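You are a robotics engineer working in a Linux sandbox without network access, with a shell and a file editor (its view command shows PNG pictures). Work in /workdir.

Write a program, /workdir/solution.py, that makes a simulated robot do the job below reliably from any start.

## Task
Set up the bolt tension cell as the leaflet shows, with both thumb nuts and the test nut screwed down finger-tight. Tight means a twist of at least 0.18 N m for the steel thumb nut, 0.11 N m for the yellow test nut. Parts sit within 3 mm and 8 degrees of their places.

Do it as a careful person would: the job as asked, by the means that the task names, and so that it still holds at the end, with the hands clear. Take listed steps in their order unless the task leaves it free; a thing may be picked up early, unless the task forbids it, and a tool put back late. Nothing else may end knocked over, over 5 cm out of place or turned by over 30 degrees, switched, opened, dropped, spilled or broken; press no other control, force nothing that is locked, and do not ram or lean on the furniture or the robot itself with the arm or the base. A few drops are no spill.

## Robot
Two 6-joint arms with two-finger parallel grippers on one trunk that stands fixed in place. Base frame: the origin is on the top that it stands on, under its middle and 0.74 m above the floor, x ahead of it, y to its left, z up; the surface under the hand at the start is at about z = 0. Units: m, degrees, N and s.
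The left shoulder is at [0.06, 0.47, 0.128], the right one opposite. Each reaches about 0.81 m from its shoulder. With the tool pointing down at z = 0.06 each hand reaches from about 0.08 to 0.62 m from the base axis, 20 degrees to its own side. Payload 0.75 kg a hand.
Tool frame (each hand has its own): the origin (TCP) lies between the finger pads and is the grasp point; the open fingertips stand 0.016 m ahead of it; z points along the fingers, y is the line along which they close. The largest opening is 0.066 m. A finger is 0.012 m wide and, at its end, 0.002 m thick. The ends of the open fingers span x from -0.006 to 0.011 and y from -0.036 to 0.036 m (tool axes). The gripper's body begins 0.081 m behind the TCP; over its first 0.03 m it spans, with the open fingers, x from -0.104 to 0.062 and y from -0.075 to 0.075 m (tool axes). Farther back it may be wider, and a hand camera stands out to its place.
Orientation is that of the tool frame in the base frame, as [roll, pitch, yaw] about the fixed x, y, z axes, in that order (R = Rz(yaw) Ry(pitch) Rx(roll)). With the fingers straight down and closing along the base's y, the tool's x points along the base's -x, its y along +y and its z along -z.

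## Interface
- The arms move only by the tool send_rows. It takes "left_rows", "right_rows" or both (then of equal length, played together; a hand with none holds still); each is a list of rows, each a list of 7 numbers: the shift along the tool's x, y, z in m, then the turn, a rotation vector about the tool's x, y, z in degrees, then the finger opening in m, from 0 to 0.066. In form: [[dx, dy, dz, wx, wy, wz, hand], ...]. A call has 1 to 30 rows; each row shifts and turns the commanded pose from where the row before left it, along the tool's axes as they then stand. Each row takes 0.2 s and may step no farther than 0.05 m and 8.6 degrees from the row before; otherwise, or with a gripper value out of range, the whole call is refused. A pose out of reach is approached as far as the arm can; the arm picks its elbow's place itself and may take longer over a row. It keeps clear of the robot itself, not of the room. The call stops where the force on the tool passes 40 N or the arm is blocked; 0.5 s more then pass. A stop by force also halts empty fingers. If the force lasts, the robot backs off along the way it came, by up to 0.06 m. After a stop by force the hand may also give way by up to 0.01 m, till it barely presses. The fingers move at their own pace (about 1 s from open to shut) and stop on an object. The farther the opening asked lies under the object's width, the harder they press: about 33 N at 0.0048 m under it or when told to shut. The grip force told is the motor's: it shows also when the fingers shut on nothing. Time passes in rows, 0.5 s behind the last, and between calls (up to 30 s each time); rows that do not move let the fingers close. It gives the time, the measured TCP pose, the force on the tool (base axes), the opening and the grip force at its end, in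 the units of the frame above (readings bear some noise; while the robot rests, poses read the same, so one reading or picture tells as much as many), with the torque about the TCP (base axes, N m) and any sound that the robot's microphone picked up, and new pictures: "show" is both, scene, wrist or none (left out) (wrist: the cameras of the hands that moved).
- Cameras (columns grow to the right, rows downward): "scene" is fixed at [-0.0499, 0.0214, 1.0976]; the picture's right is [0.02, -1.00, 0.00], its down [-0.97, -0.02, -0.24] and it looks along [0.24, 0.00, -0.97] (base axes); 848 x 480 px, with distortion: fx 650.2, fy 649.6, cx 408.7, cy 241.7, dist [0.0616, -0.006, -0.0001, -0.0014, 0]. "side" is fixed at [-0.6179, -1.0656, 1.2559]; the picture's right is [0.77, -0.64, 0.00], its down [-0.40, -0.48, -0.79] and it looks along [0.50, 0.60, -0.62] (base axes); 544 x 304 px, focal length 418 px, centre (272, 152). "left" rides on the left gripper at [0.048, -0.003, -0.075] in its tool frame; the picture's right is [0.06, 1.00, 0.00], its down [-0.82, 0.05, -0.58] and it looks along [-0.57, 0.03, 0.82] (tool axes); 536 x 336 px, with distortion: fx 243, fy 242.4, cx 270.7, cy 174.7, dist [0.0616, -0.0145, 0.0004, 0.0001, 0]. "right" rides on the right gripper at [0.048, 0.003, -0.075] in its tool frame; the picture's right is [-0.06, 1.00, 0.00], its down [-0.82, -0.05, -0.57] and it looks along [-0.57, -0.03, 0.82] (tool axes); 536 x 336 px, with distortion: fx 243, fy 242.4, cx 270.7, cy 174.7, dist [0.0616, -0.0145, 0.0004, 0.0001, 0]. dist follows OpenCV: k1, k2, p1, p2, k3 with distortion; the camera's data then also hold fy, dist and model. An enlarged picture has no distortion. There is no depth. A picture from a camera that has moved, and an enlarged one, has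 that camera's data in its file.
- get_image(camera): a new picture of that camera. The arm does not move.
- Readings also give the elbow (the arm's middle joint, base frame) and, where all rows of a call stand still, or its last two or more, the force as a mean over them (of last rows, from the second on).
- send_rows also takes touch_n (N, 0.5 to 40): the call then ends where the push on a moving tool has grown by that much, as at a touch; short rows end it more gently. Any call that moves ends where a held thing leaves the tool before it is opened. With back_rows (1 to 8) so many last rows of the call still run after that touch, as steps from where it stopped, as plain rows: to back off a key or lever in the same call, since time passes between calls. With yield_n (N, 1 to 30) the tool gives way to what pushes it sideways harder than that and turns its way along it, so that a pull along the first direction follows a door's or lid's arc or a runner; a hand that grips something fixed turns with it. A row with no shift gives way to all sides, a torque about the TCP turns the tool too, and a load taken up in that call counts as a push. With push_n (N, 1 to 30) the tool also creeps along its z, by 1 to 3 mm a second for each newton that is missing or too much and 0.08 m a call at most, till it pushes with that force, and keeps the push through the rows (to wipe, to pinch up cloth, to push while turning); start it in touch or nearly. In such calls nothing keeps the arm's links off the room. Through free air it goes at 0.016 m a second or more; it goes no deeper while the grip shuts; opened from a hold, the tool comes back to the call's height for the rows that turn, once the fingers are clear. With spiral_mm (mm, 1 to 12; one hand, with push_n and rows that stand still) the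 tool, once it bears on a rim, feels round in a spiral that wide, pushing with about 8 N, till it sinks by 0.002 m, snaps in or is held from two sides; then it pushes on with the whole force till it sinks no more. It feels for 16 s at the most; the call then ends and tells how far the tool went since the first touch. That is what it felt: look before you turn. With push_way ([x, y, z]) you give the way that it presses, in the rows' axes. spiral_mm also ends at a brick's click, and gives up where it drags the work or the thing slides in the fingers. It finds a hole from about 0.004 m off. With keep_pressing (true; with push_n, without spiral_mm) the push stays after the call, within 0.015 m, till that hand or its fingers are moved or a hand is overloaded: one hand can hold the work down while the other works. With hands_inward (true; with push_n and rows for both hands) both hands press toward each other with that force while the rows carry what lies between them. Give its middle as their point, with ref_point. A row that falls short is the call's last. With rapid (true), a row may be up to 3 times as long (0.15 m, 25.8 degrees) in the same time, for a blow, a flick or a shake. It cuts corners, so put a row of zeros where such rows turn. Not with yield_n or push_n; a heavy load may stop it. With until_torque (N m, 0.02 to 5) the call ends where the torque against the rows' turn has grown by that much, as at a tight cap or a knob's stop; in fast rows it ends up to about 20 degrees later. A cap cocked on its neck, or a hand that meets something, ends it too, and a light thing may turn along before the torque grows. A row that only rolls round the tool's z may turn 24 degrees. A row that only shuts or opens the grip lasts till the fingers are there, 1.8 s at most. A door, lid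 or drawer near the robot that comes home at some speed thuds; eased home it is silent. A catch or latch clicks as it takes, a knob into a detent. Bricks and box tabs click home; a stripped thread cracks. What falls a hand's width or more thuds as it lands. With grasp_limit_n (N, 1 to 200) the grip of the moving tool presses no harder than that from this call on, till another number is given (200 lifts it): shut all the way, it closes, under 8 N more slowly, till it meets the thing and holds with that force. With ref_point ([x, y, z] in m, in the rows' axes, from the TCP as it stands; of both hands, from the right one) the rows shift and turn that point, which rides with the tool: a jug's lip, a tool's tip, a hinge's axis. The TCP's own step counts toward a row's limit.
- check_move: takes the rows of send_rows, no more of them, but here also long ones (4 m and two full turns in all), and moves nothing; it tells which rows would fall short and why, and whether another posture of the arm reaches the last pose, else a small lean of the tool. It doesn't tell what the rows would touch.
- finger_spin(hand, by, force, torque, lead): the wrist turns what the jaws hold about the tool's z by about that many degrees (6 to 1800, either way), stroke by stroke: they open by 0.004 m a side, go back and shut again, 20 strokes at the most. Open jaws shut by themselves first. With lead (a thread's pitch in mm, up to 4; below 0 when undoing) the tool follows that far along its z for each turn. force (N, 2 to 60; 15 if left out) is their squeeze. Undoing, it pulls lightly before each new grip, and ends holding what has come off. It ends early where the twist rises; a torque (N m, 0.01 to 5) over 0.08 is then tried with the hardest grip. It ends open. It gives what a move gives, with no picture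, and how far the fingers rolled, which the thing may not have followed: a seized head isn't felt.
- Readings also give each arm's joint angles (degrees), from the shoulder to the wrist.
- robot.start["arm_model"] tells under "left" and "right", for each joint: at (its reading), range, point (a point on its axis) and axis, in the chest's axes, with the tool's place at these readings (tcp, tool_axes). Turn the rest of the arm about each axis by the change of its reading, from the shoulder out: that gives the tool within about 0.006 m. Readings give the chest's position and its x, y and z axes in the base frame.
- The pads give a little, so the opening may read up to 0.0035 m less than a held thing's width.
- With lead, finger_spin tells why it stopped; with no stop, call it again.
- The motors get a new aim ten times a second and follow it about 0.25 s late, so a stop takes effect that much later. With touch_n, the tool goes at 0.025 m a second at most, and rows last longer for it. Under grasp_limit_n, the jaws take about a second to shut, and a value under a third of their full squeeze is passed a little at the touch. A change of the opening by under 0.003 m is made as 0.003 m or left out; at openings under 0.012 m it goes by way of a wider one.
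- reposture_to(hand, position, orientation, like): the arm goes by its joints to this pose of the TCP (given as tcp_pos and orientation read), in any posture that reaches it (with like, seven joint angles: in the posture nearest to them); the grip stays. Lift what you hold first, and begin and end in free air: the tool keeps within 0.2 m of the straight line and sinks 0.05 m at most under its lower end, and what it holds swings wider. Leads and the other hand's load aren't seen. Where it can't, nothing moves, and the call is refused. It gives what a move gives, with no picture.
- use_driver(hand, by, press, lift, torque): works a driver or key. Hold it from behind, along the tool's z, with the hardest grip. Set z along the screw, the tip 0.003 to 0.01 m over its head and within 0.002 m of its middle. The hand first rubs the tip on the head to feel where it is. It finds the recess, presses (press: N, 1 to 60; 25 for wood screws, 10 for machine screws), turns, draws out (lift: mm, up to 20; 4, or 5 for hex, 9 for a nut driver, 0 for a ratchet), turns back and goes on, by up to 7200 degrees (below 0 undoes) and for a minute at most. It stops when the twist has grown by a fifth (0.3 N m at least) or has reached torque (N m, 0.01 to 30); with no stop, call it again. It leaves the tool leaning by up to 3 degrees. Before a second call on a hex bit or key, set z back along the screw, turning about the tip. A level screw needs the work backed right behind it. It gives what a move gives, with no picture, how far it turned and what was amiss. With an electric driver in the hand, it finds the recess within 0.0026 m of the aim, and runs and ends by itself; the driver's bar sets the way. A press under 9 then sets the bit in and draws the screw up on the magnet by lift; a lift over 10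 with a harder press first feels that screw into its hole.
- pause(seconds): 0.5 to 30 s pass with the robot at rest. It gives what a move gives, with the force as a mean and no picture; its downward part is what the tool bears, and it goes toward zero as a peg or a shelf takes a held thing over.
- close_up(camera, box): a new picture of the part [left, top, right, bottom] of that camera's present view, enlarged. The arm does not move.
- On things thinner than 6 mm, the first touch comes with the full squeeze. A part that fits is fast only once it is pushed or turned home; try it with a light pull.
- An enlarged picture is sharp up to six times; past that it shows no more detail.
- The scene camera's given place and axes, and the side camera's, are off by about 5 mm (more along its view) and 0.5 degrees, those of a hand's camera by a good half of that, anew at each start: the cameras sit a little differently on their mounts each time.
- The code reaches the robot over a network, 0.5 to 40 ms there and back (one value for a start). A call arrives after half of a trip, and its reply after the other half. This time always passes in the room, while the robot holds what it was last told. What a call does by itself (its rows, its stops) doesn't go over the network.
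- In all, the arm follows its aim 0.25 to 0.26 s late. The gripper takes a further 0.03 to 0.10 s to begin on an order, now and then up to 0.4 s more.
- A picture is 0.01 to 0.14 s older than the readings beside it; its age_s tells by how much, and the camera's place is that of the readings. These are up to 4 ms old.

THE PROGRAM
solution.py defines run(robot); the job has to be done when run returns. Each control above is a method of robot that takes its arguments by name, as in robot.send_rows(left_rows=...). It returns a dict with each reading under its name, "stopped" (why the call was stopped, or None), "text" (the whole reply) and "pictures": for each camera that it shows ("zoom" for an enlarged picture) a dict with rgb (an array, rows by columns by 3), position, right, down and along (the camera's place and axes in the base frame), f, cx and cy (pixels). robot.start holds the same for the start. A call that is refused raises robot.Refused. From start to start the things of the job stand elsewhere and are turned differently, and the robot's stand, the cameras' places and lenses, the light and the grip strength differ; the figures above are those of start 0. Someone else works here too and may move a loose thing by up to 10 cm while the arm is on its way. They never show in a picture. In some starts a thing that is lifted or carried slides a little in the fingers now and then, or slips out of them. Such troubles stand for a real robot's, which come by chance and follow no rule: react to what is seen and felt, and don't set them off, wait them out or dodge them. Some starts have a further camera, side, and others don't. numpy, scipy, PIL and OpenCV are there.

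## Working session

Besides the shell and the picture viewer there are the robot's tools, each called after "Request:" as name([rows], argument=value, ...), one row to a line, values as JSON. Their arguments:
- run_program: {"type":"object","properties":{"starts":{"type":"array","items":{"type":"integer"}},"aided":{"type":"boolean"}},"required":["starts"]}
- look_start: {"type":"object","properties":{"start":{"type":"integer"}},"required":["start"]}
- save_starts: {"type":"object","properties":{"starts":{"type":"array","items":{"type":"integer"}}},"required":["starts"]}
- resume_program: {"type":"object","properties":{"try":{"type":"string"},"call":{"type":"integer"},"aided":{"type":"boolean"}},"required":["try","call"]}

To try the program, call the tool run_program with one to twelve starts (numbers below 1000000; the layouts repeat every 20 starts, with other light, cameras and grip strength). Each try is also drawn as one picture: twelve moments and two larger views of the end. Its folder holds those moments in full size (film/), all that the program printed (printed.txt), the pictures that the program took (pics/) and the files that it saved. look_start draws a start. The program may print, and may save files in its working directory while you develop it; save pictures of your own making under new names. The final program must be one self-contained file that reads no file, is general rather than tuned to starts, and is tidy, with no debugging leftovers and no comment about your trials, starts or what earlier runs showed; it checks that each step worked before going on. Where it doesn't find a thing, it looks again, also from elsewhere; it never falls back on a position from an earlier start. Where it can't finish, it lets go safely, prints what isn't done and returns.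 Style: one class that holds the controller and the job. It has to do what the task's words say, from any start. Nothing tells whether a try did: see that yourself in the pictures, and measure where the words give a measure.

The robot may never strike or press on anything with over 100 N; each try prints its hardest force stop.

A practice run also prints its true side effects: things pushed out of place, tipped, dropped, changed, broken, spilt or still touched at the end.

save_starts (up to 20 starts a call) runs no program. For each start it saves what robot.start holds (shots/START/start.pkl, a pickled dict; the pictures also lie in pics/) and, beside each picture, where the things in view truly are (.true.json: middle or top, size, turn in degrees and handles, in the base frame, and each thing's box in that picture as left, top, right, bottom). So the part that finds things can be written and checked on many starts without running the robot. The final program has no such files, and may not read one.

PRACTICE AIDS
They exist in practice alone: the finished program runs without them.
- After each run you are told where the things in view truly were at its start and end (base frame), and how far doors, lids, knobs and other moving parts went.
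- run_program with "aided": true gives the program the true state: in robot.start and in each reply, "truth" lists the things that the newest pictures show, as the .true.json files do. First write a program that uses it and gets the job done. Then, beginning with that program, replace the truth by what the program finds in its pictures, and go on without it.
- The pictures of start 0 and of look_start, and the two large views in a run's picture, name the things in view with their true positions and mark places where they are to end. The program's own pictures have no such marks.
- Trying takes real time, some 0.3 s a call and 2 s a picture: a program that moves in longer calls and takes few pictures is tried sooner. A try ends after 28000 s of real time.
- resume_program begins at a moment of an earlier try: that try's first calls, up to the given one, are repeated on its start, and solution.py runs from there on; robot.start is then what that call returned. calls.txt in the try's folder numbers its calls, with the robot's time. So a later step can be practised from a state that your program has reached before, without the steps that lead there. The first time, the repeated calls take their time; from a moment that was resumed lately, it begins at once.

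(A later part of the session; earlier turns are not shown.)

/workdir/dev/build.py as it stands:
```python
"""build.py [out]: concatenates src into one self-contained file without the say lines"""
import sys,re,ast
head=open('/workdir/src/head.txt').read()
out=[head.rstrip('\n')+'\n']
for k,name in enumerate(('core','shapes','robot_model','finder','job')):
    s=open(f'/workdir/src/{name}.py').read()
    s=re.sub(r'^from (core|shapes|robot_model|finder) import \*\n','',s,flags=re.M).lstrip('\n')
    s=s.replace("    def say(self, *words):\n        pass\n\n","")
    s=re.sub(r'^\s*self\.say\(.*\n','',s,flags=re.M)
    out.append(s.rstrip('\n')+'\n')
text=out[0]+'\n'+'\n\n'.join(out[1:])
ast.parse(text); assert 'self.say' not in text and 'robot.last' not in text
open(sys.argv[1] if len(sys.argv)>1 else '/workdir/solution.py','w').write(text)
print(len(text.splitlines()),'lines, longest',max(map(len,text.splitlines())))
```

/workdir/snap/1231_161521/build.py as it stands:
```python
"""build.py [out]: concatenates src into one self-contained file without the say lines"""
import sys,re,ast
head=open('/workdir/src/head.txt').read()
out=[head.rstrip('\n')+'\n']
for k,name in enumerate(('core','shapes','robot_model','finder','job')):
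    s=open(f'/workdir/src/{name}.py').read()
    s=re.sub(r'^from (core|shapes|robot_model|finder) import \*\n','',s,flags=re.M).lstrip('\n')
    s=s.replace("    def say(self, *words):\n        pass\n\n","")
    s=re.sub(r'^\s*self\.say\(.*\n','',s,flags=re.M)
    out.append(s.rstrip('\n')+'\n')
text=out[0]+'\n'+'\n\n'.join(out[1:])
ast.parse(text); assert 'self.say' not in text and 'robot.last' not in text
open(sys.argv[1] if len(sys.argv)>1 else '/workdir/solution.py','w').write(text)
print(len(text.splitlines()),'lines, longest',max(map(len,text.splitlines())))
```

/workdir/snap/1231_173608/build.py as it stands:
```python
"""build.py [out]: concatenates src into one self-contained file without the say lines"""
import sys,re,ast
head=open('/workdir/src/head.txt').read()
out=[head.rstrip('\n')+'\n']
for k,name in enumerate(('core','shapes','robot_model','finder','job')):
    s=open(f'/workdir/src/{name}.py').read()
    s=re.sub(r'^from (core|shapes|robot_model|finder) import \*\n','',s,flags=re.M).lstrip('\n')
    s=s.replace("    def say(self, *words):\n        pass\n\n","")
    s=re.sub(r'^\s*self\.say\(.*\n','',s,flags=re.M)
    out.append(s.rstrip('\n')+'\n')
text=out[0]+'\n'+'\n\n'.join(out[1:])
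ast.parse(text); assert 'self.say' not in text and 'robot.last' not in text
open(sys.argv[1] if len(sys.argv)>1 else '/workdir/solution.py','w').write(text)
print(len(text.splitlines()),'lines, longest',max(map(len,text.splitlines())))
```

View /workdir/tmp/a.png

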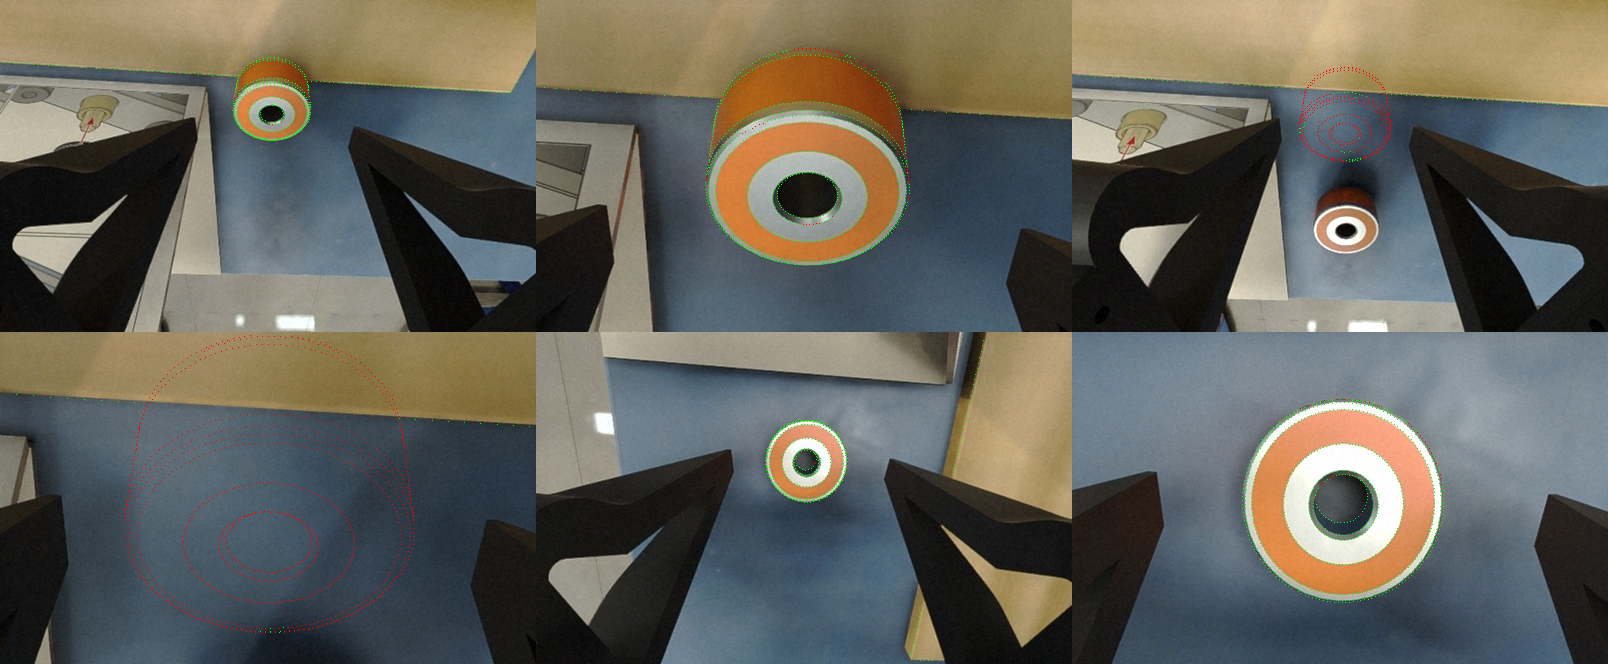

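```bash
cd /workdir && ./py dev/build.py && python3 dev/lint.py solution.py; wc -l solution.py; cp solution.py final_030.py; rm -rf src_old7; cp -r src src_old7; sed -n 1,400p solution.py
```

```text
1865 lines, longest 120
unused top {'run'}
unused methods []
unused methods ['__init__']
attrs never read {None}
1865 solution.py
"""Builds the bolt tension cell as its leaflet shows and screws its three nuts down finger-tight.

Things are found by fitting models of their edges to pictures. The same fits, in the hand cameras,
teach where each soft arm really is. Every step is looked at afterwards; when one has gone wrong,
the hands are freed, the table is surveyed anew and the step is taken again. Lengths are in mm.
"""

from itertools import islice, product
from types import SimpleNamespace as Record

import cv2
import numpy as np
from scipy.spatial.transform import Rotation

DEG = np.pi / 180
X, Y, Z = np.eye(3)


# ------------------------------------------------------------------ poses

def turn(vector):
    return cv2.Rodrigues(np.asarray(vector, float))[0]


def turn_vector(R):
    return Rotation.from_matrix(R).as_rotvec()


def turn_onto(a, b):
    """The least turn that takes one unit vector to another."""
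    axis = np.cross(a, b)
    return turn(axis * np.arctan2(np.linalg.norm(axis), a @ b) / (np.linalg.norm(axis) + 1e-12))


def frame(R=None, p=(0, 0, 0)):
    T = np.eye(4)
    T[:3, :3] = np.eye(3) if R is None else R
    T[:3, 3] = p
    return T


def shift(x=0.0, y=0.0, z=0.0):
    return frame(p=(x, y, z))


def spin(axis, degrees):
    return frame(turn(axis * degrees * DEG))


def inverse(T):
    return frame(T[:3, :3].T, -T[:3, :3].T @ T[:3, 3])


def apply(T, points):
    return np.asarray(points, float) @ T[:3, :3].T + T[:3, 3]


def nudge(twist, pivot):
    """The motion that shifts by twist[:3] and turns by twist[3:] about the pivot."""
    R = turn(twist[3:])
    return frame(R, pivot + twist[:3] - R @ pivot)


def difference(A, B):
    """The twist, about B's origin, that takes B to A."""
    return np.r_[A[:3, 3] - B[:3, 3], turn_vector(A[:3, :3] @ B[:3, :3].T)]


def unit(v):
    return v / np.linalg.norm(v, axis=-1, keepdims=True)


def spread(x=0.0, y=0.0, z=0.0, rx=0.0, ry=0.0, rz=0.0, axes=None):
    """Columns of the twists by which a pose may be off (mm and degrees)."""
    sizes = np.array([x, y, z, rx * DEG, ry * DEG, rz * DEG])
    L = np.diag(sizes)[:, sizes > 0]
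    return L if axes is None else np.kron(np.eye(2), axes[:3, :3]) @ L


# ------------------------------------------------------------------ shapes

def join(*pieces):
    return {k: [e for p in pieces for e in p.get(k, [])] for k in ('lines', 'circles', 'walls', 'solids')}


def shape(*pieces):
    """Edges to be seen in pictures, and solids that hide them and stand in the hand's way."""
    return Record(**join(*pieces))


def circles(*rings, at=(0, 0)):
    return {'circles': [(np.array([*at, z]), r) for r, z in rings]}


def wall(r, z0, z1, at=(0, 0)):
    return {'walls': [(np.array(at, float), r, z0, z1)]}


def rectangle(a, b):
    return np.array([[a, b], [-a, b], [-a, -b], [a, -b]]) / 2


def hexagon(across):
    angles = (np.arange(6) * 60 + 30) * DEG
    return across / np.sqrt(3) * np.c_[np.cos(angles), np.sin(angles)]


def loop(polygon, *heights):
    return {'lines': [(np.r_[a, z], np.r_[b, z]) for z in heights
                      for a, b in zip(polygon, np.roll(polygon, -1, 0))]}


def posts(polygon, z0, z1):
    return {'lines': [(np.r_[a, z0], np.r_[a, z1]) for a in polygon]}


def solid(z0, z1, outer, *holes):
    """A slab between two heights; outlines are convex polygons or (radius, x, y)."""
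    return {'solids': [(z0, z1, outer, holes)]}


def crossing(outline, origin, rays, t0, t1, grow):
    """Clips the ray intervals to an outline that is grown by a margin."""
    o, d = origin[:, :2], rays[:, :2]
    if isinstance(outline, tuple):
        o = o - outline[1:]
        a = (d * d).sum(1) + 1e-12
        middle = -(o * d).sum(1) / a
        half = np.sqrt(np.maximum(middle ** 2 - ((o * o).sum(1) - (outline[0] + grow) ** 2) / a, 0))
        return np.maximum(t0, middle - half), np.minimum(t1, middle + half)
    normals = unit((np.roll(outline, -1, 0) - outline) @ [[0, -1], [1, 0]])
    rate = d @ normals.T + 1e-12
    t = ((outline * normals).sum(1) + grow - o @ normals.T) / rate
    return (np.maximum(t0, np.where(rate < 0, t, -np.inf).max(1)),
            np.minimum(t1, np.where(rate > 0, t, np.inf).min(1)))


def hidden(body, points, eye, margin=0.12):
    """Which points a body hides from the eye."""
    back = inverse(body.T)
    origin = apply(back, points)
    rays = apply(back, eye) - origin
    length = np.linalg.norm(rays, axis=1)
    rays /= length[:, None]
    inside = np.zeros(len(points))
    for z0, z1, outer, holes in body.shape.solids:
        ends = (np.array([[z0 + margin], [z1 - margin]]) - origin[:, 2]) / (rays[:, 2] + 1e-12)
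        t0, t1 = crossing(outer, origin, rays, np.maximum(ends.min(0), 0), np.minimum(ends.max(0), length), -margin)
        inside += np.maximum(t1 - t0, 0)
        for hole in holes:
            h0, h1 = crossing(hole, origin, rays, t0, t1, margin)
            inside -= np.maximum(h1 - h0, 0)
    return inside > 0.02


def outline_points(body, view, spacing):
    """Points and tangents, in the body's frame, along its edges about `spacing` pixels apart."""
    eye = apply(inverse(body.T), view.T[:3, 3])
    lines = list(body.shape.lines)
    for at, r, z0, z1 in body.shape.walls:
        way = eye[:2] - at
        far = np.linalg.norm(way)
        if far > 1.2 * r:
            for side in (-1, 1):
                angle = np.arctan2(way[1], way[0]) + side * np.arccos(r / far)
                foot = at + r * np.array([np.cos(angle), np.sin(angle)])
                lines.append((np.r_[foot, z0], np.r_[foot, z1]))
    points, tangents = [], []
    for a, b in lines:
        way = unit(b - a)
        nearest = a + way * np.clip((eye - a) @ way, 0, np.linalg.norm(b - a)) - eye
        seen = np.linalg.norm(np.cross(b - a, unit(nearest))) * view.f / np.linalg.norm(nearest)
        n = int(np.clip(seen / spacing, 1, 300))
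        points.append(a + (np.arange(n)[:, None] + 0.5) / n * (b - a))
        tangents.append(np.tile(way, (n, 1)))
    for centre, r in body.shape.circles:
        n = int(np.clip(6 * r * view.f / np.linalg.norm(centre - eye) / spacing, 10, 160))
        angles = np.arange(n) * 2 * np.pi / n
        points.append(centre + r * np.c_[np.cos(angles), np.sin(angles), np.zeros(n)])
        tangents.append(np.c_[-np.sin(angles), np.cos(angles), np.zeros(n)])
    groups = np.repeat(np.arange(len(points)), [len(p) for p in points])
    return np.vstack(points), np.vstack(tangents), groups


# ------------------------------------------------------------------ pictures

def make_view(picture):
    """A picture without distortion, with its camera's given pose in mm."""
    axes = np.array([picture['right'], picture['down'], picture['along']], float).T
    u, _, vt = np.linalg.svd(axes)
    rgb = np.ascontiguousarray(picture['rgb'])
    centre = np.array([picture['cx'], picture['cy']], float) - 0.5
    if picture.get('dist') is not None:
        K = np.array([[picture['f'], 0, centre[0]], [0, picture.get('fy', picture['f']), centre[1]], [0, 0, 1]])
        square = K.copy()
        square[1, 1] = picture['f']
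        rgb = cv2.undistort(rgb, K, np.asarray(picture['dist'], float), None, square)
    return view_of(rgb, float(picture['f']), centre, frame(u @ vt, 1000 * np.asarray(picture['position'], float)))


def view_of(rgb, f, centre, T):
    return Record(rgb=rgb, f=f, centre=centre, size=np.array(rgb.shape[1::-1]), T=T, shadow=None, only=None, cache={})


def project(view, points):
    local = apply(inverse(view.T), points)
    return local[..., :2] / np.maximum(local[..., 2:], 1e-3) * view.f + view.centre


def back_project(view, pixels, height):
    """Where the rays through these pixels meet a level plane."""
    pixels = np.asarray(pixels, float)
    rays = np.concatenate([(pixels - view.centre) / view.f, np.ones_like(pixels[..., :1])], -1) @ view.T[:3, :3].T
    return view.T[:3, 3] + rays * (height - view.T[2, 3]) / rays[..., 2:]


def smoothed(view, sigma):
    if sigma not in view.cache:
        tone = 16 * np.sqrt(view.rgb.astype(np.float32) + 6)
        view.cache[sigma] = cv2.GaussianBlur(tone, (0, 0), sigma)
    return view.cache[sigma]


def edge_field(view, sigma):
    """Per pixel, the edge direction as a doubled angle, near length 1 on clear edges."""
    if ('field', sigma) not in view.cache:
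        image = smoothed(view, sigma)
        gx, gy = (cv2.Sobel(image, cv2.CV_32F, dx, 1 - dx, ksize=1) / 2 for dx in (1, 0))
        xx, yy, xy = (gx * gx).sum(2), (gy * gy).sum(2), (gx * gy).sum(2)
        floor = max((5.0 / sigma) ** 2, 6 * np.median((xx + yy)[::4, ::4]))
        view.cache['field', sigma] = np.dstack([xx - yy, 2 * xy]) / (xx + yy + floor)[..., None]
    return view.cache['field', sigma]


def lookup(image, pixels):
    pixels = np.asarray(pixels, np.float32)
    return cv2.remap(image, pixels[..., 0], pixels[..., 1], cv2.INTER_LINEAR, borderMode=cv2.BORDER_REPLICATE)


def visible_edges(view, body, others=(), spacing=3.0, border=3):
    """The points of a body's edges that the view shows, with their pixels and image normals."""
    local, tangents, groups = outline_points(body, view, spacing)
    points = apply(body.T, local)
    pixels = project(view, points)
    along = project(view, points + 0.05 * tangents @ body.T[:3, :3].T) - pixels
    depth = (points - view.T[:3, 3]) @ view.T[:3, 2]
    keep = (depth > 20) & (pixels > border).all(1) & (pixels < view.size - 1 - border).all(1)
    keep &= np.linalg.norm(along, axis=1) * depth > 0.005 * view.f
    keep &= view.only is None or view.only is body
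    if view.shadow is not None:
        column, row = pixels[keep].astype(int).T
        beside = np.abs(apply(inverse(view.T @ view.hand), points[keep])[:, 1]) > view.between
        keep[keep] = ~(beside & (view.shadow[row, column] > 0))
    for other in [body] + [o for o in others if o is not body]:
        if keep.any():
            keep[keep] = ~hidden(other, points[keep], view.T[:3, 3])
    return Record(body=body, view=view, local=local[keep], pixels=pixels[keep], groups=groups[keep],
                  normals=unit(along[keep] @ [[0, 1], [-1, 0]]))


def doubled(normals):
    return np.c_[normals[:, 0] ** 2 - normals[:, 1] ** 2, 2 * normals[:, 0] * normals[:, 1]]


def support(edges, sigma=1.0):
    """Per edge point, how clearly the picture has an edge of that direction there (up to 1)."""
    if not len(edges.pixels):
        return np.zeros(0)
    return (lookup(edge_field(edges.view, sigma), edges.pixels[None])[0] * doubled(edges.normals)).sum(1)


def best_shifts(view, pixels, normals, reach, sigma, count=1):
    """The image shifts, within reach, at which edge points find the most support: (score, shift)."""
    field = edge_field(view, sigma)
    reach = int(reach)
    low = np.floor(pixels.min(0)).astype(int) - 1
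    size = np.ceil(pixels.max(0)).astype(int) + 2 - low
    template = np.zeros((size[1], size[0], 2), np.float32)
    column, row = (np.rint(pixels).astype(int) - low).T
    np.add.at(template, (row, column), doubled(normals) / len(pixels))
    corner = np.float32([[1, 0, reach - low[0]], [0, 1, reach - low[1]]])
    patch = cv2.warpAffine(field, corner, tuple(int(s) for s in size + 2 * reach), flags=cv2.INTER_NEAREST)
    scores = cv2.matchTemplate(patch, template, cv2.TM_CCORR)
    found = []
    for _ in range(count):
        _, score, _, at = cv2.minMaxLoc(scores)
        found.append((score, np.array(at, float) - reach))
        cv2.circle(scores, at, int(3 * sigma + 1), -1, -1)
    return found


def edge_candidates(edges, reach, sigma):
    """Along each normal, the offsets and strengths of the picture's edges."""
    step = max(0.5, sigma / 2)
    offsets = np.arange(-np.ceil(reach / step) - 2, np.ceil(reach / step) + 3) * step
    pixels = edges.pixels[:, None] + offsets[:, None] * edges.normals[:, None]
    side = edges.normals[:, None] @ [[0, 1], [-1, 0]] * sigma
    image = smoothed(edges.view, sigma)
    before, middle, after = (lookup(image, pixels + k * side) for k in (-1, 0, 1))
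    profile = (before + middle + after) / 3
    across = np.linalg.norm(profile[:, 2:] - profile[:, :-2], axis=2) / (2 * step)
    lengthwise = np.linalg.norm(after - before, axis=2)[:, 2:-2] / (2 * sigma)
    a, b, c = across[:, :-2], across[:, 1:-1], across[:, 2:]
    places = offsets[2:-2] + step * np.clip(0.5 * (a - c) / np.minimum(a - 2 * b + c, -1e-6), -0.5, 0.5)
    clear = np.maximum(b - 1.5 * lengthwise, 0) * sigma
    strength = np.where((b >= a) & (b > c), clear ** 2 / (clear ** 2 + 16) * (1 + clear / 20), 0)
    best = np.argsort(-strength, axis=1)[:, :5]
    return np.take_along_axis(places, best, 1), np.take_along_axis(strength, best, 1)


def fit(views, bodies, camera=None, windows=(6, 3, 1.5, 0.8), others=(), spacing=3.0):
    """Fits poses to the pictures' edges, from wide search windows (pixels) to narrow ones.

    Bodies with a `free` spread move, and so does the views' one camera if `camera` has one;
    each is drawn towards its `prior` pose and is given the `covariance` of its twist.
    """
    movers = [b for b in [camera] + list(bodies) if b is not None and b.free is not None]
    starts = np.cumsum([0] + [m.free.shape[1] for m in movers])
    spans = {id(m): slice(a, b) for m, a, b in zip(movers, starts, starts[1:])}
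    mounts = [inverse(camera.T) @ v.T for v in views] if camera else None
    information = np.eye(starts[-1])
    for window in windows:
        sigma = 0.8 if window < 2 else 1.2 if window < 5 else 2.0
        found = [visible_edges(v, b, [*bodies, *others], spacing) for v in views for b in bodies]
        found = [e for e in found if len(e.pixels)]
        for e in found:
            e.places, e.strength = edge_candidates(e, 2.5 * window, sigma)
            e.share = 1 / np.sqrt(1 + np.bincount(e.groups)[e.groups] / 12)
        for width in window * np.array([1.0, 0.8, 0.65, 0.5]):
            information = np.eye(starts[-1])
            pull = np.concatenate([np.linalg.pinv(m.free) @ difference(m.prior, m.T) for m in movers])
            for e in found:
                points = apply(e.body.T, e.local)
                local = apply(inverse(e.view.T), points)
                flat = local[:, :2] / local[:, 2:]
                moved = ((flat * e.view.f + e.view.centre - e.pixels) * e.normals).sum(1)
                misses = e.places - moved[:, None]
                belief = e.strength * np.exp(-0.5 * (misses / width) ** 2)
                total = belief.sum(1)
                miss = (belief * misses).sum(1) / (total + 1e-9)
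                weight = e.share * total / (total + 0.2) / (width + 0.3) ** 2
                slope = np.c_[e.normals, -(e.normals * flat).sum(1)] * e.view.f / local[:, 2:] @ e.view.T[:3, :3].T
                J = np.zeros((len(points), starts[-1]))
                for mover, sign in ((e.body, 1), (camera, -1)):
                    if id(mover) in spans:
                        lever = np.cross(points - mover.T[:3, 3], slope)
                        J[:, spans[id(mover)]] = sign * np.c_[slope, lever] @ mover.free
                information += J.T @ (J * weight[:, None])
                pull += J.T @ (weight * miss)
            step = np.linalg.solve(information, pull)
            for m in movers:
                m.T = nudge(m.free @ step[spans[id(m)]], m.T[:3, 3]) @ m.T
            if camera:
                for view, mount in zip(views, mounts):
                    view.T = camera.T @ mount
    covariance = np.linalg.inv(information)
    for m in movers:
        m.covariance = m.free @ covariance[spans[id(m)], spans[id(m)]] @ m.free.T


def body_of(form, T, free=None, prior=None):
    return Record(shape=form, T=T.copy(), free=free, prior=T.copy() if prior is None else prior.copy())


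def agreement(views, bodies, others=()):
    """The mean support of the bodies' edges and the number of points it rests on."""
    values = np.concatenate([support(visible_edges(v, b, [*bodies, *others])) for v in views for b in bodies])
    return (float(values.mean()) if len(values) > 15 else 0.0), len(values)


def likeness(views, body, others):
    """As `agreement`, but half of it is for the direction with the least support: parallel lines are no part."""
    edges = [visible_edges(v, body, others) for v in views]
    normals, values = np.vstack([e.normals for e in edges]), np.concatenate([support(e) for e in edges])
    if len(values) <= 15:
        return 0.0, len(values)
    by_direction = np.linalg.solve(normals.T @ normals + np.eye(2), normals.T * values @ normals)
    return float(values.mean() + np.linalg.eigvals(by_direction).real.min()) / 2, len(values)


def best_fit(views, form, guesses, free, others=()):
    """The body fitted from whichever guess the first view bears out best, with its `match` and
    a `score` that also counts how much of it is seen."""
    def fitted(body, pictures, windows):
        fit(pictures, [body], None, windows, others)
        body.match, count = likeness(pictures, body, others)
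        body.score = (body.match - 0.25) * count ** 0.5
        return body

    trials = [fitted(body_of(form, T, free), views[:1], (4, 2.5)) for T in guesses]
    return fitted(max(trials, key=lambda t: t.score), views, (3, 1.8, 1.1, 0.8))


# ------------------------------------------------------------------ the things of the job
# A part has its origin in its middle and its z along its bore or shank. The board and the base
# have theirs on the table, with x along the line of the studs.

BOARD_TOP, POCKET_FLOOR, BASE_TOP, STUD_TOP, BOLT_TOP, STUD = 12.0, 24.0, 34.0, 88.8, 107.6, 55.0
```

```bash
cd /workdir && grep -n -E "say\(|robot\.last|truth|open\(|pickle|/workdir|start [0-9]|trial run|TODO" solution.py; grep -n "print(" solution.py; grep -n "^class " solution.py; python3 -c "import ast;ast.parse(open('solution.py').read());print('ok')"; ls runs | sed 's/.*start//' | sed 's/_.*//' | sort -n | uniq | tr '\n' ' '
```

```text
1832:                print(f'{step.kind.name}: {error}')
1850:                print(error)
1852:        print('Not done: ' + ', '.join(to_do) if to_do else 'The cell is built and its three nuts are tight.')
1860:            print(f'Giving up: {error}')
895:class Trouble(Exception):
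899:class TensionCellJob:
ok
2 3 12 14 17 20 23 24 26 28 29 30 33 35 38 39 41 43 44 48 49 55 57 59 60 62 65 66 69 70 71 73 78 79 80 81 82 83 84 87 88 89 95 96 101 109 118 119 120 121 123 124 125 128 129 131 132 135 140 142 146 147 150 153 154 156 157 159 160 161 162 163 164 165 166 167 168 169 170 171 172 173 174 175 176 177 178 179 180 184 186 188 189 191 194 195 197 198 199 208 
```

Request:
run_program(starts=[301,302,303,305,307,308,309,310,312,313,316,319])

```text
start 301: the program ran to its end; ended at 1089 s after 681 calls; force stops 0; side effects: none; picture: runs/030_start301/film.png
truly, at the start (base frame, m): bolt head holder middle [0.211, 0.219, 0.024], turned 20.0 degrees; yellow test bolt middle [0.414, 0.097, 0.046], turned -3.0 degrees; load cell ring middle [0.398, 0.199, 0.023], turned 41.0 degrees; cell spacer sleeve middle [0.279, 0.126, 0.031], turned 130.0 degrees; cell spacer sleeve middle [0.201, -0.148, 0.031], turned -48.0 degrees; bearing plate middle [0.365, -0.235, 0.025], turned -90.0 degrees; brass bolt bush middle [0.314, 0.341, 0.024], turned 57.0 degrees; hardened washer middle [0.27, -0.185, 0.023], turned -90.0 degrees; steel thumb nut middle [0.201, 0.281, 0.02], turned 65.0 degrees; steel thumb nut middle [0.233, -0.404, 0.02], turned 6.0 degrees; yellow test nut middle [0.416, -0.308, 0.017], turned -131.0 degrees; tension cell base middle [0.31, -0.035, 0.05], turned -90.0 degrees; tension cell work board middle [0.31, -0.035, 0.013], turned -90.0 degrees; tension cell leaflet middle [0.545, -0.035, 0.133], turned -90.0 degrees
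truly, at the end (base frame, m): bolt head holder middle [0.311, -0.034, 0.036], turned -91.0 degrees; yellow test bolt middle [0.311, -0.034, 0.074], turned -37.0 degrees; load cell ring middle [0.311, -0.034, 0.059], turned 20.0 degrees; cell spacer sleeve middle [0.31, 0.021, 0.053], turned 127.0 degrees; cell spacer sleeve middle [0.31, -0.089, 0.053], turned -50.0 degrees; bearing plate middle [0.311, -0.035, 0.076], turned -90.0 degrees; brass bolt bush middle [0.311, -0.034, 0.082], turned 26.0 degrees; hardened washer middle [0.31, -0.034, 0.096], turned -90.0 degrees; steel thumb nut middle [0.311, 0.021, 0.089], turned 70.0 degrees; steel thumb nut middle [0.311, -0.089, 0.089], turned 56.0 degrees; yellow test nut middle [0.311, -0.034, 0.103], turned -9.0 degrees; orange cloth middle [0.279, -0.532, 0.022], its own corners [[0.346, -0.505, 0.017], [0.326, -0.617, 0.022], [0.333, -0.561, 0.052], [0.242, -0.446, 0.001]], 22% lying open
The cell is built and its three nuts are tight.

start 302: the program ran to its end; ended at 1138 s after 733 calls; force stops 0; side effects: none; picture: runs/030_start302/film.png
truly, at the start (base frame, m): bolt head holder middle [0.273, 0.329, 0.024], turned 153.0 degrees; yellow test bolt middle [0.416, 0.117, 0.046], turned 95.0 degrees; load cell ring middle [0.419, 0.369, 0.023], turned -147.0 degrees; cell spacer sleeve middle [0.316, 0.209, 0.031], turned -13.0 degrees; cell spacer sleeve middle [0.233, -0.241, 0.031], turned -20.0 degrees; bearing plate middle [0.365, -0.135, 0.025], turned -90.0 degrees; brass bolt bush middle [0.328, 0.379, 0.024], turned -153.0 degrees; hardened washer middle [0.27, -0.085, 0.023], turned -90.0 degrees; steel thumb nut middle [0.207, 0.364, 0.02], turned 54.0 degrees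; steel thumb nut middle [0.203, -0.124, 0.02], turned -14.0 degrees; yellow test nut middle [0.417, -0.211, 0.017], turned 88.0 degrees; orange cloth middle [0.279, -0.432, 0.022], its own corners [[0.346, -0.405, 0.017], [0.326, -0.517, 0.022], [0.333, -0.461, 0.052], [0.242, -0.346, 0.001]], 22% lying open; tension cell base middle [0.31, 0.065, 0.05], turned -90.0 degrees; tension cell work board middle [0.31, 0.065, 0.013], turned -90.0 degrees; tension cell leaflet middle [0.545, 0.065, 0.133], turned -90.0 degrees
truly, at the end (base frame, m): bolt head holder middle [0.311, 0.064, 0.036], turned 90.0 degrees; yellow test bolt middle [0.311, 0.064, 0.074], turned 85.0 degrees; load cell ring middle [0.311, 0.063, 0.059], turned 166.0 degrees; cell spacer sleeve middle [0.311, 0.119, 0.053], turned -26.0 degrees; cell spacer sleeve middle [0.311, 0.009, 0.053], turned -6.0 degrees; bearing plate middle [0.311, 0.064, 0.076], turned -90.0 degrees; brass bolt bush middle [0.311, 0.064, 0.082], turned 165.0 degrees; hardened washer middle [0.311, 0.064, 0.096], turned -75.0 degrees; steel thumb nut middle [0.311, 0.119, 0.089], turned 52.0 degrees; steel thumb nut middle [0.311, 0.009, 0.089], turned -6.0 degrees; yellow test nut middle [0.311, 0.064, 0.103], turned -62.0 degrees; orange cloth middle [0.279, -0.432, 0.022], its own corners [[0.346, -0.405, 0.017], [0.326, -0.517, 0.022], [0.333, -0.461, 0.052], [0.242, -0.346, 0.001]], 22% lying open
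test nut: the test nut is not where it was expected
The cell is built and its three nuts are tight.

start 303: the program ran to its end; ended at 1253 s after 818 calls; force stops 0; side effects: none; picture: runs/030_start303/film.png
truly, at the start (base frame, m): bolt head holder middle [0.193, -0.027, 0.024], turned 88.0 degrees; yellow test bolt middle [0.42, 0.163, 0.046], turned -161.0 degrees; load cell ring middle [0.365, 0.286, 0.023], turned 18.0 degrees; cell spacer sleeve middle [0.232, 0.029, 0.031], turned -40.0 degrees; cell spacer sleeve middle [0.224, -0.384, 0.031], turned -50.0 degrees; bearing plate middle [0.365, -0.235, 0.025], turned -90.0 degrees; brass bolt bush middle [0.342, 0.349, 0.024], turned 26.0 degrees; hardened washer middle [0.27, -0.185, 0.023], turned -90.0 degrees; steel thumb nut middle [0.295, 0.362, 0.02], turned 126.0 degrees; steel thumb nut middle [0.259, -0.327, 0.02], turned -42.0 degrees; yellow test nut middle [0.415, -0.266, 0.017], turned -95.0 degrees; tension cell base middle [0.31, -0.035, 0.05], turned -90.0 degrees; tension cell work board middle [0.31, -0.035, 0.013], turned -90.0 degrees; tension cell leaflet middle [0.545, -0.035, 0.133], turned -90.0 degrees
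truly, at the end (base frame, m): bolt head holder middle [0.31, -0.035, 0.036], turned 89.0 degrees; yellow test bolt middle [0.31, -0.035, 0.074], turned 143.0 degrees; load cell ring middle [0.31, -0.035, 0.059], turned -16.0 degrees; cell spacer sleeve middle [0.311, -0.09, 0.053], turned -15.0 degrees; bearing plate middle [0.31, -0.035, 0.076], turned -90.0 degrees; brass bolt bush middle [0.31, -0.035, 0.082], turned -14.0 degrees; hardened washer middle [0.31, -0.035, 0.096], turned -91.0 degrees; steel thumb nut middle [0.311, 0.02, 0.089], turned 114.0 degrees; steel thumb nut middle [0.31, -0.09, 0.089], turned 8.0 degrees; yellow test nut middle [0.31, -0.034, 0.103], turned -8.0 degrees; orange cloth middle [0.279, -0.532, 0.022], its own corners [[0.346, -0.505, 0.017], [0.326, -0.617, 0.022], [0.333, -0.561, 0.052], [0.242, -0.446, 0.001]], 22% lying open
The cell is built and its three nuts are tight.

start 305: the program ran to its end; ended at 1063 s after 684 calls; force stops 0; side effects: none; picture: runs/030_start305/film.png
truly, at the start (base frame, m): bolt head holder middle [0.222, 0.157, 0.024], turned -51.0 degrees; yellow test bolt middle [0.393, -0.065, 0.046], turned -38.0 degrees; load cell ring middle [0.36, 0.195, 0.023], turned -90.0 degrees; cell spacer sleeve middle [0.231, 0.014, 0.031], turned -15.0 degrees; cell spacer sleeve middle [0.294, -0.374, 0.031], turned -80.0 degrees; bearing plate middle [0.365, -0.235, 0.025], turned -90.0 degrees; brass bolt bush middle [0.386, 0.325, 0.024], turned -122.0 degrees; hardened washer middle [0.27, -0.185, 0.023], turned -90.0 degrees; steel thumb nut middle [0.261, 0.318, 0.02], turned -180.0 degrees; steel thumb nut middle [0.307, -0.416, 0.02], turned -85.0 degrees;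 yellow test nut middle [0.427, -0.305, 0.017], turned 68.0 degrees; tension cell base middle [0.31, -0.035, 0.05], turned -90.0 degrees; tension cell work board middle [0.31, -0.035, 0.013], turned -90.0 degrees; tension cell leaflet middle [0.545, -0.035, 0.133], turned -90.0 degrees
truly, at the end (base frame, m): bolt head holder middle [0.31, -0.036, 0.036], turned -91.0 degrees; yellow test bolt middle [0.31, -0.036, 0.075], turned -36.0 degrees; load cell ring middle [0.311, -0.036, 0.059], turned -107.0 degrees; cell spacer sleeve middle [0.311, 0.019, 0.053], turned 0.0 degrees; cell spacer sleeve middle [0.31, -0.091, 0.053], turned -51.0 degrees; bearing plate middle [0.31, -0.036, 0.076], turned -90.0 degrees; brass bolt bush middle [0.31, -0.036, 0.082], turned -167.0 degrees; hardened washer middle [0.31, -0.036, 0.096], turned -91.0 degrees; steel thumb nut middle [0.311, 0.019, 0.089], turned 174.0 degrees; steel thumb nut middle [0.31, -0.091, 0.089], turned -21.0 degrees; yellow test nut middle [0.31, -0.036, 0.103], turned -64.0 degrees; orange cloth middle [0.279, -0.532, 0.022], its own corners [[0.346, -0.505, 0.017], [0.326, -0.617, 0.022], [0.333, -0.561, 0.052], [0.242, -0.446, 0.001]], 22% lying open
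The cell is built and its three nuts are tight.

start 307: the program ran to its end; ended at 1046 s after 661 calls; force stops 0; side effects: none; picture: runs/030_start307/film.png
truly, at the start (base frame, m): bolt head holder middle [0.223, 0.071, 0.024], turned -50.0 degrees; yellow test bolt middle [0.363, 0.163, 0.046], turned 63.0 degrees; load cell ring middle [0.307, 0.362, 0.023], turned 83.0 degrees; cell spacer sleeve middle [0.2, 0.249, 0.031], turned -31.0 degrees; cell spacer sleeve middle [0.228, -0.402, 0.031], turned -98.0 degrees; bearing plate middle [0.365, -0.235, 0.025], turned -90.0 degrees; brass bolt bush middle [0.432, 0.213, 0.024], turned -99.0 degrees; hardened washer middle [0.27, -0.185, 0.023], turned -90.0 degrees; steel thumb nut middle [0.2, 0.303, 0.02], turned -115.0 degrees; steel thumb nut middle [0.29, -0.245, 0.02], turned -123.0 degrees; yellow test nut middle [0.439, -0.318, 0.017], turned 164.0 degrees; tension cell base middle [0.31, -0.035, 0.05], turned -90.0 degrees; tension cell work board middle [0.31, -0.035, 0.013], turned -90.0 degrees; tension cell leaflet middle [0.545, -0.035, 0.133], turned -90.0 degrees
truly, at the end (base frame, m): bolt head holder middle [0.311, -0.035, 0.036], turned -91.0 degrees; yellow test bolt middle [0.311, -0.035, 0.075], turned 23.0 degrees; load cell ring middle [0.311, -0.036, 0.059], turned 35.0 degrees; cell spacer sleeve middle [0.311, 0.02, 0.053], turned -32.0 degrees; cell spacer sleeve middle [0.311, -0.09, 0.053], turned -54.0 degrees; bearing plate middle [0.31, -0.036, 0.076], turned -90.0 degrees; brass bolt bush middle [0.311, -0.035, 0.082], turned -127.0 degrees; hardened washer middle [0.311, -0.036, 0.096], turned -77.0 degrees; steel thumb nut middle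 [0.311, 0.02, 0.089], turned -96.0 degrees; steel thumb nut middle [0.311, -0.09, 0.089], turned -88.0 degrees; yellow test nut middle [0.311, -0.035, 0.104], turned -8.0 degrees; orange cloth middle [0.279, -0.532, 0.022], its own corners [[0.346, -0.505, 0.017], [0.326, -0.617, 0.022], [0.333, -0.561, 0.052], [0.242, -0.446, 0.001]], 22% lying open
The cell is built and its three nuts are tight.

start 308: the program ran to its end; ended at 1181 s after 754 calls; force stops 0; side effects: none; picture: runs/030_start308/film.png
truly, at the start (base frame, m): bolt head holder middle [0.251, 0.094, 0.024], turned -95.0 degrees; yellow test bolt middle [0.42, 0.034, 0.046], turned -101.0 degrees; load cell ring middle [0.348, 0.364, 0.023], turned -107.0 degrees; cell spacer sleeve middle [0.157, 0.095, 0.009], turned -90.0 degrees; cell spacer sleeve middle [0.219, -0.323, 0.031], turned -50.0 degrees; bearing plate middle [0.365, -0.235, 0.025], turned -90.0 degrees; brass bolt bush middle [0.4, 0.208, 0.024], turned 108.0 degrees; hardened washer middle [0.27, -0.185, 0.023], turned -90.0 degrees; steel thumb nut middle [0.254, 0.288, 0.02], turned -167.0 degrees; steel thumb nut middle [0.212, -0.223, 0.02], turned 23.0 degrees; yellow test nut middle [0.36, -0.419, 0.017], turned 143.0 degrees; tension cell base middle [0.31, -0.035, 0.05], turned -90.0 degrees; tension cell work board middle [0.31, -0.035, 0.013], turned -90.0 degrees; tension cell leaflet middle [0.548, -0.056, 0.133], turned -91.0 degrees
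truly, at the end (base frame, m): bolt head holder middle [0.311, -0.035, 0.036], turned -91.0 degrees; yellow test bolt middle [0.311, -0.035, 0.075], turned -97.0 degrees; load cell ring middle [0.311, -0.035, 0.06], turned -154.0 degrees; cell spacer sleeve middle [0.311, 0.02, 0.053], turned 113.0 degrees; cell spacer sleeve middle [0.311, -0.089, 0.053], turned -34.0 degrees; bearing plate middle [0.31, -0.035, 0.076], turned -90.0 degrees; brass bolt bush middle [0.31, -0.035, 0.083], turned 78.0 degrees; hardened washer middle [0.31, -0.035, 0.097], turned -96.0 degrees; steel thumb nut middle [0.311, 0.02, 0.089], turned -161.0 degrees; steel thumb nut middle [0.311, -0.09, 0.089], turned 33.0 degrees; yellow test nut middle [0.311, -0.035, 0.104], turned -8.0 degrees; orange cloth middle [0.279, -0.532, 0.022], its own corners [[0.346, -0.505, 0.017], [0.326, -0.617, 0.022], [0.333, -0.561, 0.052], [0.242, -0.446, 0.001]], 22% lying open
The cell is built and its three nuts are tight.

start 309: the program ran to its end; ended at 1208 s after 776 calls; force stops 0; side effects: none; picture: runs/030_start309/film.png
truly, at the start (base frame, m): bolt head holder middle [0.207, 0.076, 0.024], turned 91.0 degrees; yellow test bolt middle [0.386, 0.156, 0.046], turned 100.0 degrees; load cell ring middle [0.403, 0.293, 0.023], turned 8.0 degrees; cell spacer sleeve middle [0.219, 0.13, 0.031], turned 22.0 degrees; cell spacer sleeve middle [0.326, -0.245, 0.031], turned -164.0 degrees; bearing plate middle [0.365, -0.135, 0.025], turned -90.0 degrees; brass bolt bush middle [0.42, 0.392, 0.024], turned 61.0 degrees; hardened washer middle [0.27, -0.085, 0.023], turned -90.0 degrees; steel thumb nut middle [0.298, 0.437, 0.02], turned -156.0 degrees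; steel thumb nut middle [0.167, -0.1, 0.013], turned -90.0 degrees; yellow test nut middle [0.392, -0.349, 0.005], turned 158.0 degrees; tension cell base middle [0.31, 0.065, 0.05], turned -90.0 degrees; tension cell work board middle [0.31, 0.065, 0.013], turned -90.0 degrees; tension cell leaflet middle [0.545, 0.065, 0.133], turned -90.0 degrees
truly, at the end (base frame, m): bolt head holder middle [0.31, 0.065, 0.036], turned 88.0 degrees; yellow test bolt middle [0.311, 0.066, 0.075], turned 83.0 degrees; load cell ring middle [0.311, 0.066, 0.059], turned -38.0 degrees; cell spacer sleeve middle [0.311, 0.121, 0.053], turned 35.0 degrees; cell spacer sleeve middle [0.31, 0.01, 0.053], turned -138.0 degrees; bearing plate middle [0.31, 0.065, 0.076], turned -90.0 degrees; brass bolt bush middle [0.31, 0.065, 0.082], turned 9.0 degrees; hardened washer middle [0.311, 0.065, 0.096], turned -83.0 degrees; steel thumb nut middle [0.311, 0.12, 0.089], turned -178.0 degrees; steel thumb nut middle [0.31, 0.01, 0.089], turned 103.0 degrees; yellow test nut middle [0.311, 0.066, 0.104], turned -4.0 degrees; orange cloth middle [0.279, -0.432, 0.022], its own corners [[0.346, -0.405, 0.017], [0.326, -0.517, 0.022], [0.333, -0.461, 0.052], [0.242, -0.346, 0.001]], 22% lying open
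ring: the ring is not where it was expected
The cell is built and its three nuts are tight.

start 310: the program ran to its end; ended at 1080 s after 684 calls; force stops 0; side effects: none; picture: runs/030_start310/film.png
truly, at the start (base frame, m): bolt head holder middle [0.247, 0.254, 0.024], turned -141.0 degrees; yellow test bolt middle [0.404, 0.029, 0.046], turned -158.0 degrees; load cell ring middle [0.455, 0.26, 0.018], turned -165.0 degrees; cell spacer sleeve middle [0.198, 0.226, 0.031], turned 32.0 degrees; cell spacer sleeve middle [0.234, -0.23, 0.031], turned 160.0 degrees; bearing plate middle [0.365, -0.235, 0.025], turned -90.0 degrees; brass bolt bush middle [0.31, 0.283, 0.024], turned -85.0 degrees; hardened washer middle [0.27, -0.185, 0.023], turned -90.0 degrees; steel thumb nut middle [0.188, 0.268, 0.02], turned 180.0 degrees; steel thumb nut middle [0.237, -0.354, 0.02], turned -113.0 degrees; yellow test nut middle [0.433, -0.42, 0.017], turned 97.0 degrees; tension cell base middle [0.31, -0.035, 0.05], turned -90.0 degrees; tension cell work board middle [0.31, -0.035, 0.013], turned -90.0 degrees; tension cell leaflet middle [0.545, -0.035, 0.133], turned -90.0 degrees
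truly, at the end (base frame, m): bolt head holder middle [0.311, -0.034, 0.036], turned -91.0 degrees; yellow test bolt middle [0.311, -0.034, 0.074], turned -157.0 degrees; load cell ring middle [0.311, -0.034, 0.059], turned 129.0 degrees; cell spacer sleeve middle [0.311, 0.021, 0.053], turned 31.0 degrees; cell spacer sleeve middle [0.311, -0.09, 0.053], turned 159.0 degrees; bearing plate middle [0.31, -0.035, 0.076], turned -90.0 degrees; brass bolt bush middle [0.311, -0.035, 0.082], turned -108.0 degrees; hardened washer middle [0.311, -0.035, 0.096], turned -89.0 degrees; steel thumb nut middle [0.311, 0.021, 0.089], turned -159.0 degrees; steel thumb nut middle [0.311, -0.089, 0.089], turned -81.0 degrees; yellow test nut middle [0.311, -0.034, 0.103], turned -68.0 degrees; orange cloth middle [0.279, -0.532, 0.022], its own corners [[0.346, -0.505, 0.017], [0.326, -0.617, 0.022], [0.333, -0.561, 0.052], [0.242, -0.446, 0.001]], 22% lying open
thumb nut: the thumb nut is not where it was expected
The cell is built and its three nuts are tight.

start 312: the program ran to its end; ended at 1049 s after 659 calls; force stops 0; side effects: none; picture: runs/030_start312/film.png
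truly, at the start (base frame, m): bolt head holder middle [0.343, 0.206, 0.024], turned -168.0 degrees; yellow test bolt middle [0.394, 0.19, 0.046], turned 144.0 degrees; load cell ring middle [0.311, 0.398, 0.023], turned -112.0 degrees; cell spacer sleeve middle [0.193, 0.028, 0.031], turned 24.0 degrees; cell spacer sleeve middle [0.259, -0.244, 0.031], turned -54.0 degrees; bearing plate middle [0.365, -0.185, 0.025], turned -90.0 degrees; brass bolt bush middle [0.402, 0.378, 0.024], turned -99.0 degrees; hardened washer middle [0.27, -0.135, 0.023], turned -90.0 degrees; steel thumb nut middle [0.298, 0.338, 0.02], turned 47.0 degrees; steel thumb nut middle [0.324, -0.306, 0.02], turned -156.0 degrees; yellow test nut middle [0.389, -0.367, 0.017], turned 24.0 degrees; tension cell base middle [0.31, 0.015, 0.05], turned -90.0 degrees; tension cell work board middle [0.31, 0.015, 0.013], turned -90.0 degrees; tension cell leaflet middle [0.545, 0.015, 0.133], turned -90.0 degrees
truly, at the end (base frame, m): bolt head holder middle [0.311, 0.015, 0.036], turned 89.0 degrees; yellow test bolt middle [0.311, 0.015, 0.074], turned 143.0 degrees; load cell ring middle [0.311, 0.015, 0.059], turned -166.0 degrees; cell spacer sleeve middle [0.311, 0.07, 0.053], turned 39.0 degrees; cell spacer sleeve middle [0.311, -0.04, 0.053], turned -38.0 degrees; bearing plate middle [0.311, 0.014, 0.076], turned -90.0 degrees; brass bolt bush middle [0.311, 0.014, 0.082], turned -153.0 degrees; hardened washer middle [0.311, 0.015, 0.096], turned -93.0 degrees; steel thumb nut middle [0.311, 0.07, 0.089], turned 35.0 degrees; steel thumb nut middle [0.311, -0.04, 0.089], turned -105.0 degrees; yellow test nut middle [0.311, 0.015, 0.103], turned -125.0 degrees; orange cloth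 middle [0.279, -0.482, 0.022], its own corners [[0.346, -0.455, 0.017], [0.326, -0.567, 0.022], [0.333, -0.511, 0.052], [0.242, -0.396, 0.001]], 22% lying open
The cell is built and its three nuts are tight.

start 313: the program ran to its end; ended at 1146 s after 736 calls; force stops 0; side effects: none; picture: runs/030_start313/film.png
truly, at the start (base frame, m): bolt head holder middle [0.186, -0.002, 0.024], turned 39.0 degrees; yellow test bolt middle [0.42, 0.174, 0.046], turned -118.0 degrees; load cell ring middle [0.451, 0.282, 0.019], turned 121.0 degrees; cell spacer sleeve middle [0.307, 0.117, 0.031], turned 57.0 degrees; cell spacer sleeve middle [0.185, -0.232, 0.031], turned 42.0 degrees; bearing plate middle [0.365, -0.235, 0.025], turned -90.0 degrees; brass bolt bush middle [0.327, 0.327, 0.024], turned 27.0 degrees; hardened washer middle [0.27, -0.185, 0.023], turned -90.0 degrees; steel thumb nut middle [0.214, 0.269, 0.02], turned -102.0 degrees; steel thumb nut middle [0.253, -0.348, 0.02], turned 76.0 degrees; yellow test nut middle [0.374, -0.38, 0.017], turned 38.0 degrees; tension cell base middle [0.31, -0.035, 0.05], turned -90.0 degrees; tension cell work board middle [0.31, -0.035, 0.013], turned -90.0 degrees; tension cell leaflet middle [0.545, -0.035, 0.133], turned -90.0 degrees
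truly, at the end (base frame, m): bolt head holder middle [0.31, -0.035, 0.036], turned 89.0 degrees; yellow test bolt middle [0.31, -0.035, 0.075], turned -157.0 degrees; load cell ring middle [0.311, -0.035, 0.06], turned 60.0 degrees; cell spacer sleeve middle [0.31, 0.02, 0.053], turned 56.0 degrees; cell spacer sleeve middle [0.31, -0.091, 0.053], turned 40.0 degrees; bearing plate middle [0.31, -0.036, 0.076], turned -90.0 degrees; brass bolt bush middle [0.31, -0.035, 0.083], turned -16.0 degrees; hardened washer middle [0.31, -0.035, 0.097], turned -98.0 degrees; steel thumb nut middle [0.311, 0.02, 0.089], turned -99.0 degrees; steel thumb nut middle [0.31, -0.09, 0.089], turned 119.0 degrees; yellow test nut middle [0.31, -0.035, 0.104], turned 180.0 degrees; orange cloth middle [0.279, -0.532, 0.022], its own corners [[0.346, -0.505, 0.017], [0.326, -0.617, 0.022], [0.333, -0.561, 0.052], [0.242, -0.446, 0.001]], 22% lying open
The cell is built and its three nuts are tight.

start 316: the program ran to its end; ended at 1093 s after 681 calls; force stops 0; side effects: none; picture: runs/030_start316/film.png
truly, at the start (base frame, m): bolt head holder middle [0.225, 0.022, 0.024], turned -54.0 degrees; yellow test bolt middle [0.382, 0.011, 0.046], turned 77.0 degrees; load cell ring middle [0.394, 0.233, 0.023], turned -178.0 degrees; cell spacer sleeve middle [0.19, 0.115, 0.031], turned 110.0 degrees; cell spacer sleeve middle [0.208, -0.296, 0.031], turned 31.0 degrees; bearing plate middle [0.365, -0.235, 0.025], turned -90.0 degrees; brass bolt bush middle [0.364, 0.358, 0.024], turned 155.0 degrees; hardened washer middle [0.27, -0.185, 0.023], turned -90.0 degrees; steel thumb nut middle [0.299, 0.359, 0.02], turned 159.0 degrees; steel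 thumb nut middle [0.212, -0.188, 0.02], turned -74.0 degrees; yellow test nut middle [0.429, -0.308, 0.017], turned 163.0 degrees; tension cell base middle [0.31, -0.035, 0.05], turned -90.0 degrees; tension cell work board middle [0.31, -0.035, 0.013], turned -90.0 degrees; tension cell leaflet middle [0.545, -0.022, 0.133], turned -90.0 degrees
truly, at the end (base frame, m): bolt head holder middle [0.311, -0.034, 0.036], turned -91.0 degrees; yellow test bolt middle [0.311, -0.035, 0.074], turned 83.0 degrees; load cell ring middle [0.311, -0.034, 0.059], turned 150.0 degrees; cell spacer sleeve middle [0.311, 0.021, 0.053], turned 125.0 degrees; cell spacer sleeve middle [0.311, -0.089, 0.053], turned 45.0 degrees; bearing plate middle [0.31, -0.035, 0.076], turned -90.0 degrees; brass bolt bush middle [0.31, -0.035, 0.082], turned 119.0 degrees; hardened washer middle [0.31, -0.035, 0.096], turned -92.0 degrees; steel thumb nut middle [0.311, 0.021, 0.089], turned 148.0 degrees; steel thumb nut middle [0.311, -0.089, 0.089], turned -57.0 degrees; yellow test nut middle [0.311, -0.035, 0.103], turned -7.0 degrees; orange cloth middle [0.279, -0.532, 0.022], its own corners [[0.346, -0.505, 0.017], [0.326, -0.617, 0.022], [0.333, -0.561, 0.052], [0.242, -0.446, 0.001]], 22% lying open
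The cell is built and its three nuts are tight.

start 319: the program ran to its end; ended at 1219 s after 782 calls; force stops 0; side effects: none; picture: runs/030_start319/film.png
truly, at the start (base frame, m): bolt head holder middle [0.188, -0.012, 0.024], turned 28.0 degrees; yellow test bolt middle [0.387, -0.005, 0.046], turned 53.0 degrees; load cell ring middle [0.418, 0.175, 0.023], turned -74.0 degrees; cell spacer sleeve middle [0.187, -0.071, 0.031], turned -139.0 degrees; cell spacer sleeve middle [0.266, -0.19, 0.031], turned 145.0 degrees; bearing plate middle [0.365, -0.285, 0.025], turned -90.0 degrees; brass bolt bush middle [0.472, 0.245, 0.011], turned 91.0 degrees; hardened washer middle [0.27, -0.235, 0.023], turned -90.0 degrees; steel thumb nut middle [0.268, 0.24, 0.02], turned -166.0 degrees; steel thumb nut middle [0.203, -0.235, 0.02], turned 52.0 degrees; yellow test nut middle [0.45, -0.388, 0.009], turned -92.0 degrees; tension cell base middle [0.31, -0.085, 0.05], turned -90.0 degrees; tension cell leaflet middle [0.547, -0.091, 0.133], turned -90.0 degrees; tension cell work board middle [0.31, -0.085, 0.013], turned -90.0 degrees; orange cloth middle [0.279, -0.582, 0.022], its own corners [[0.346, -0.555, 0.017], [0.326, -0.667, 0.022], [0.333, -0.611, 0.052], [0.242, -0.496, 0.001]], 22% lying open
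truly, at the end (base frame, m): bolt head holder middle [0.311, -0.084, 0.036], turned 89.0 degrees; yellow test bolt middle [0.31, -0.084, 0.074], turned 24.0 degrees; load cell ring middle [0.311, -0.084, 0.059], turned -51.0 degrees; cell spacer sleeve middle [0.311, -0.028, 0.053], turned -154.0 degrees; cell spacer sleeve middle [0.31, -0.139, 0.053], turned 145.0 degrees; bearing plate middle [0.31, -0.084, 0.076], turned -90.0 degrees; brass bolt bush middle [0.311, -0.084, 0.082], turned 170.0 degrees; hardened washer middle [0.311, -0.084, 0.096], turned -77.0 degrees; steel thumb nut middle [0.311, -0.029, 0.089], turned 170.0 degrees; steel thumb nut middle [0.311, -0.139, 0.089], turned 64.0 degrees; yellow test nut middle [0.31, -0.084, 0.103], turned 48.0 degrees; orange cloth middle [0.279, -0.582, 0.022], its own corners [[0.346, -0.555, 0.017], [0.326, -0.667, 0.022], [0.333, -0.611, 0.052], [0.242, -0.496, 0.001]], 22% lying open
ring: the ring is not where it was expected
The cell is built and its three nuts are tight.
```

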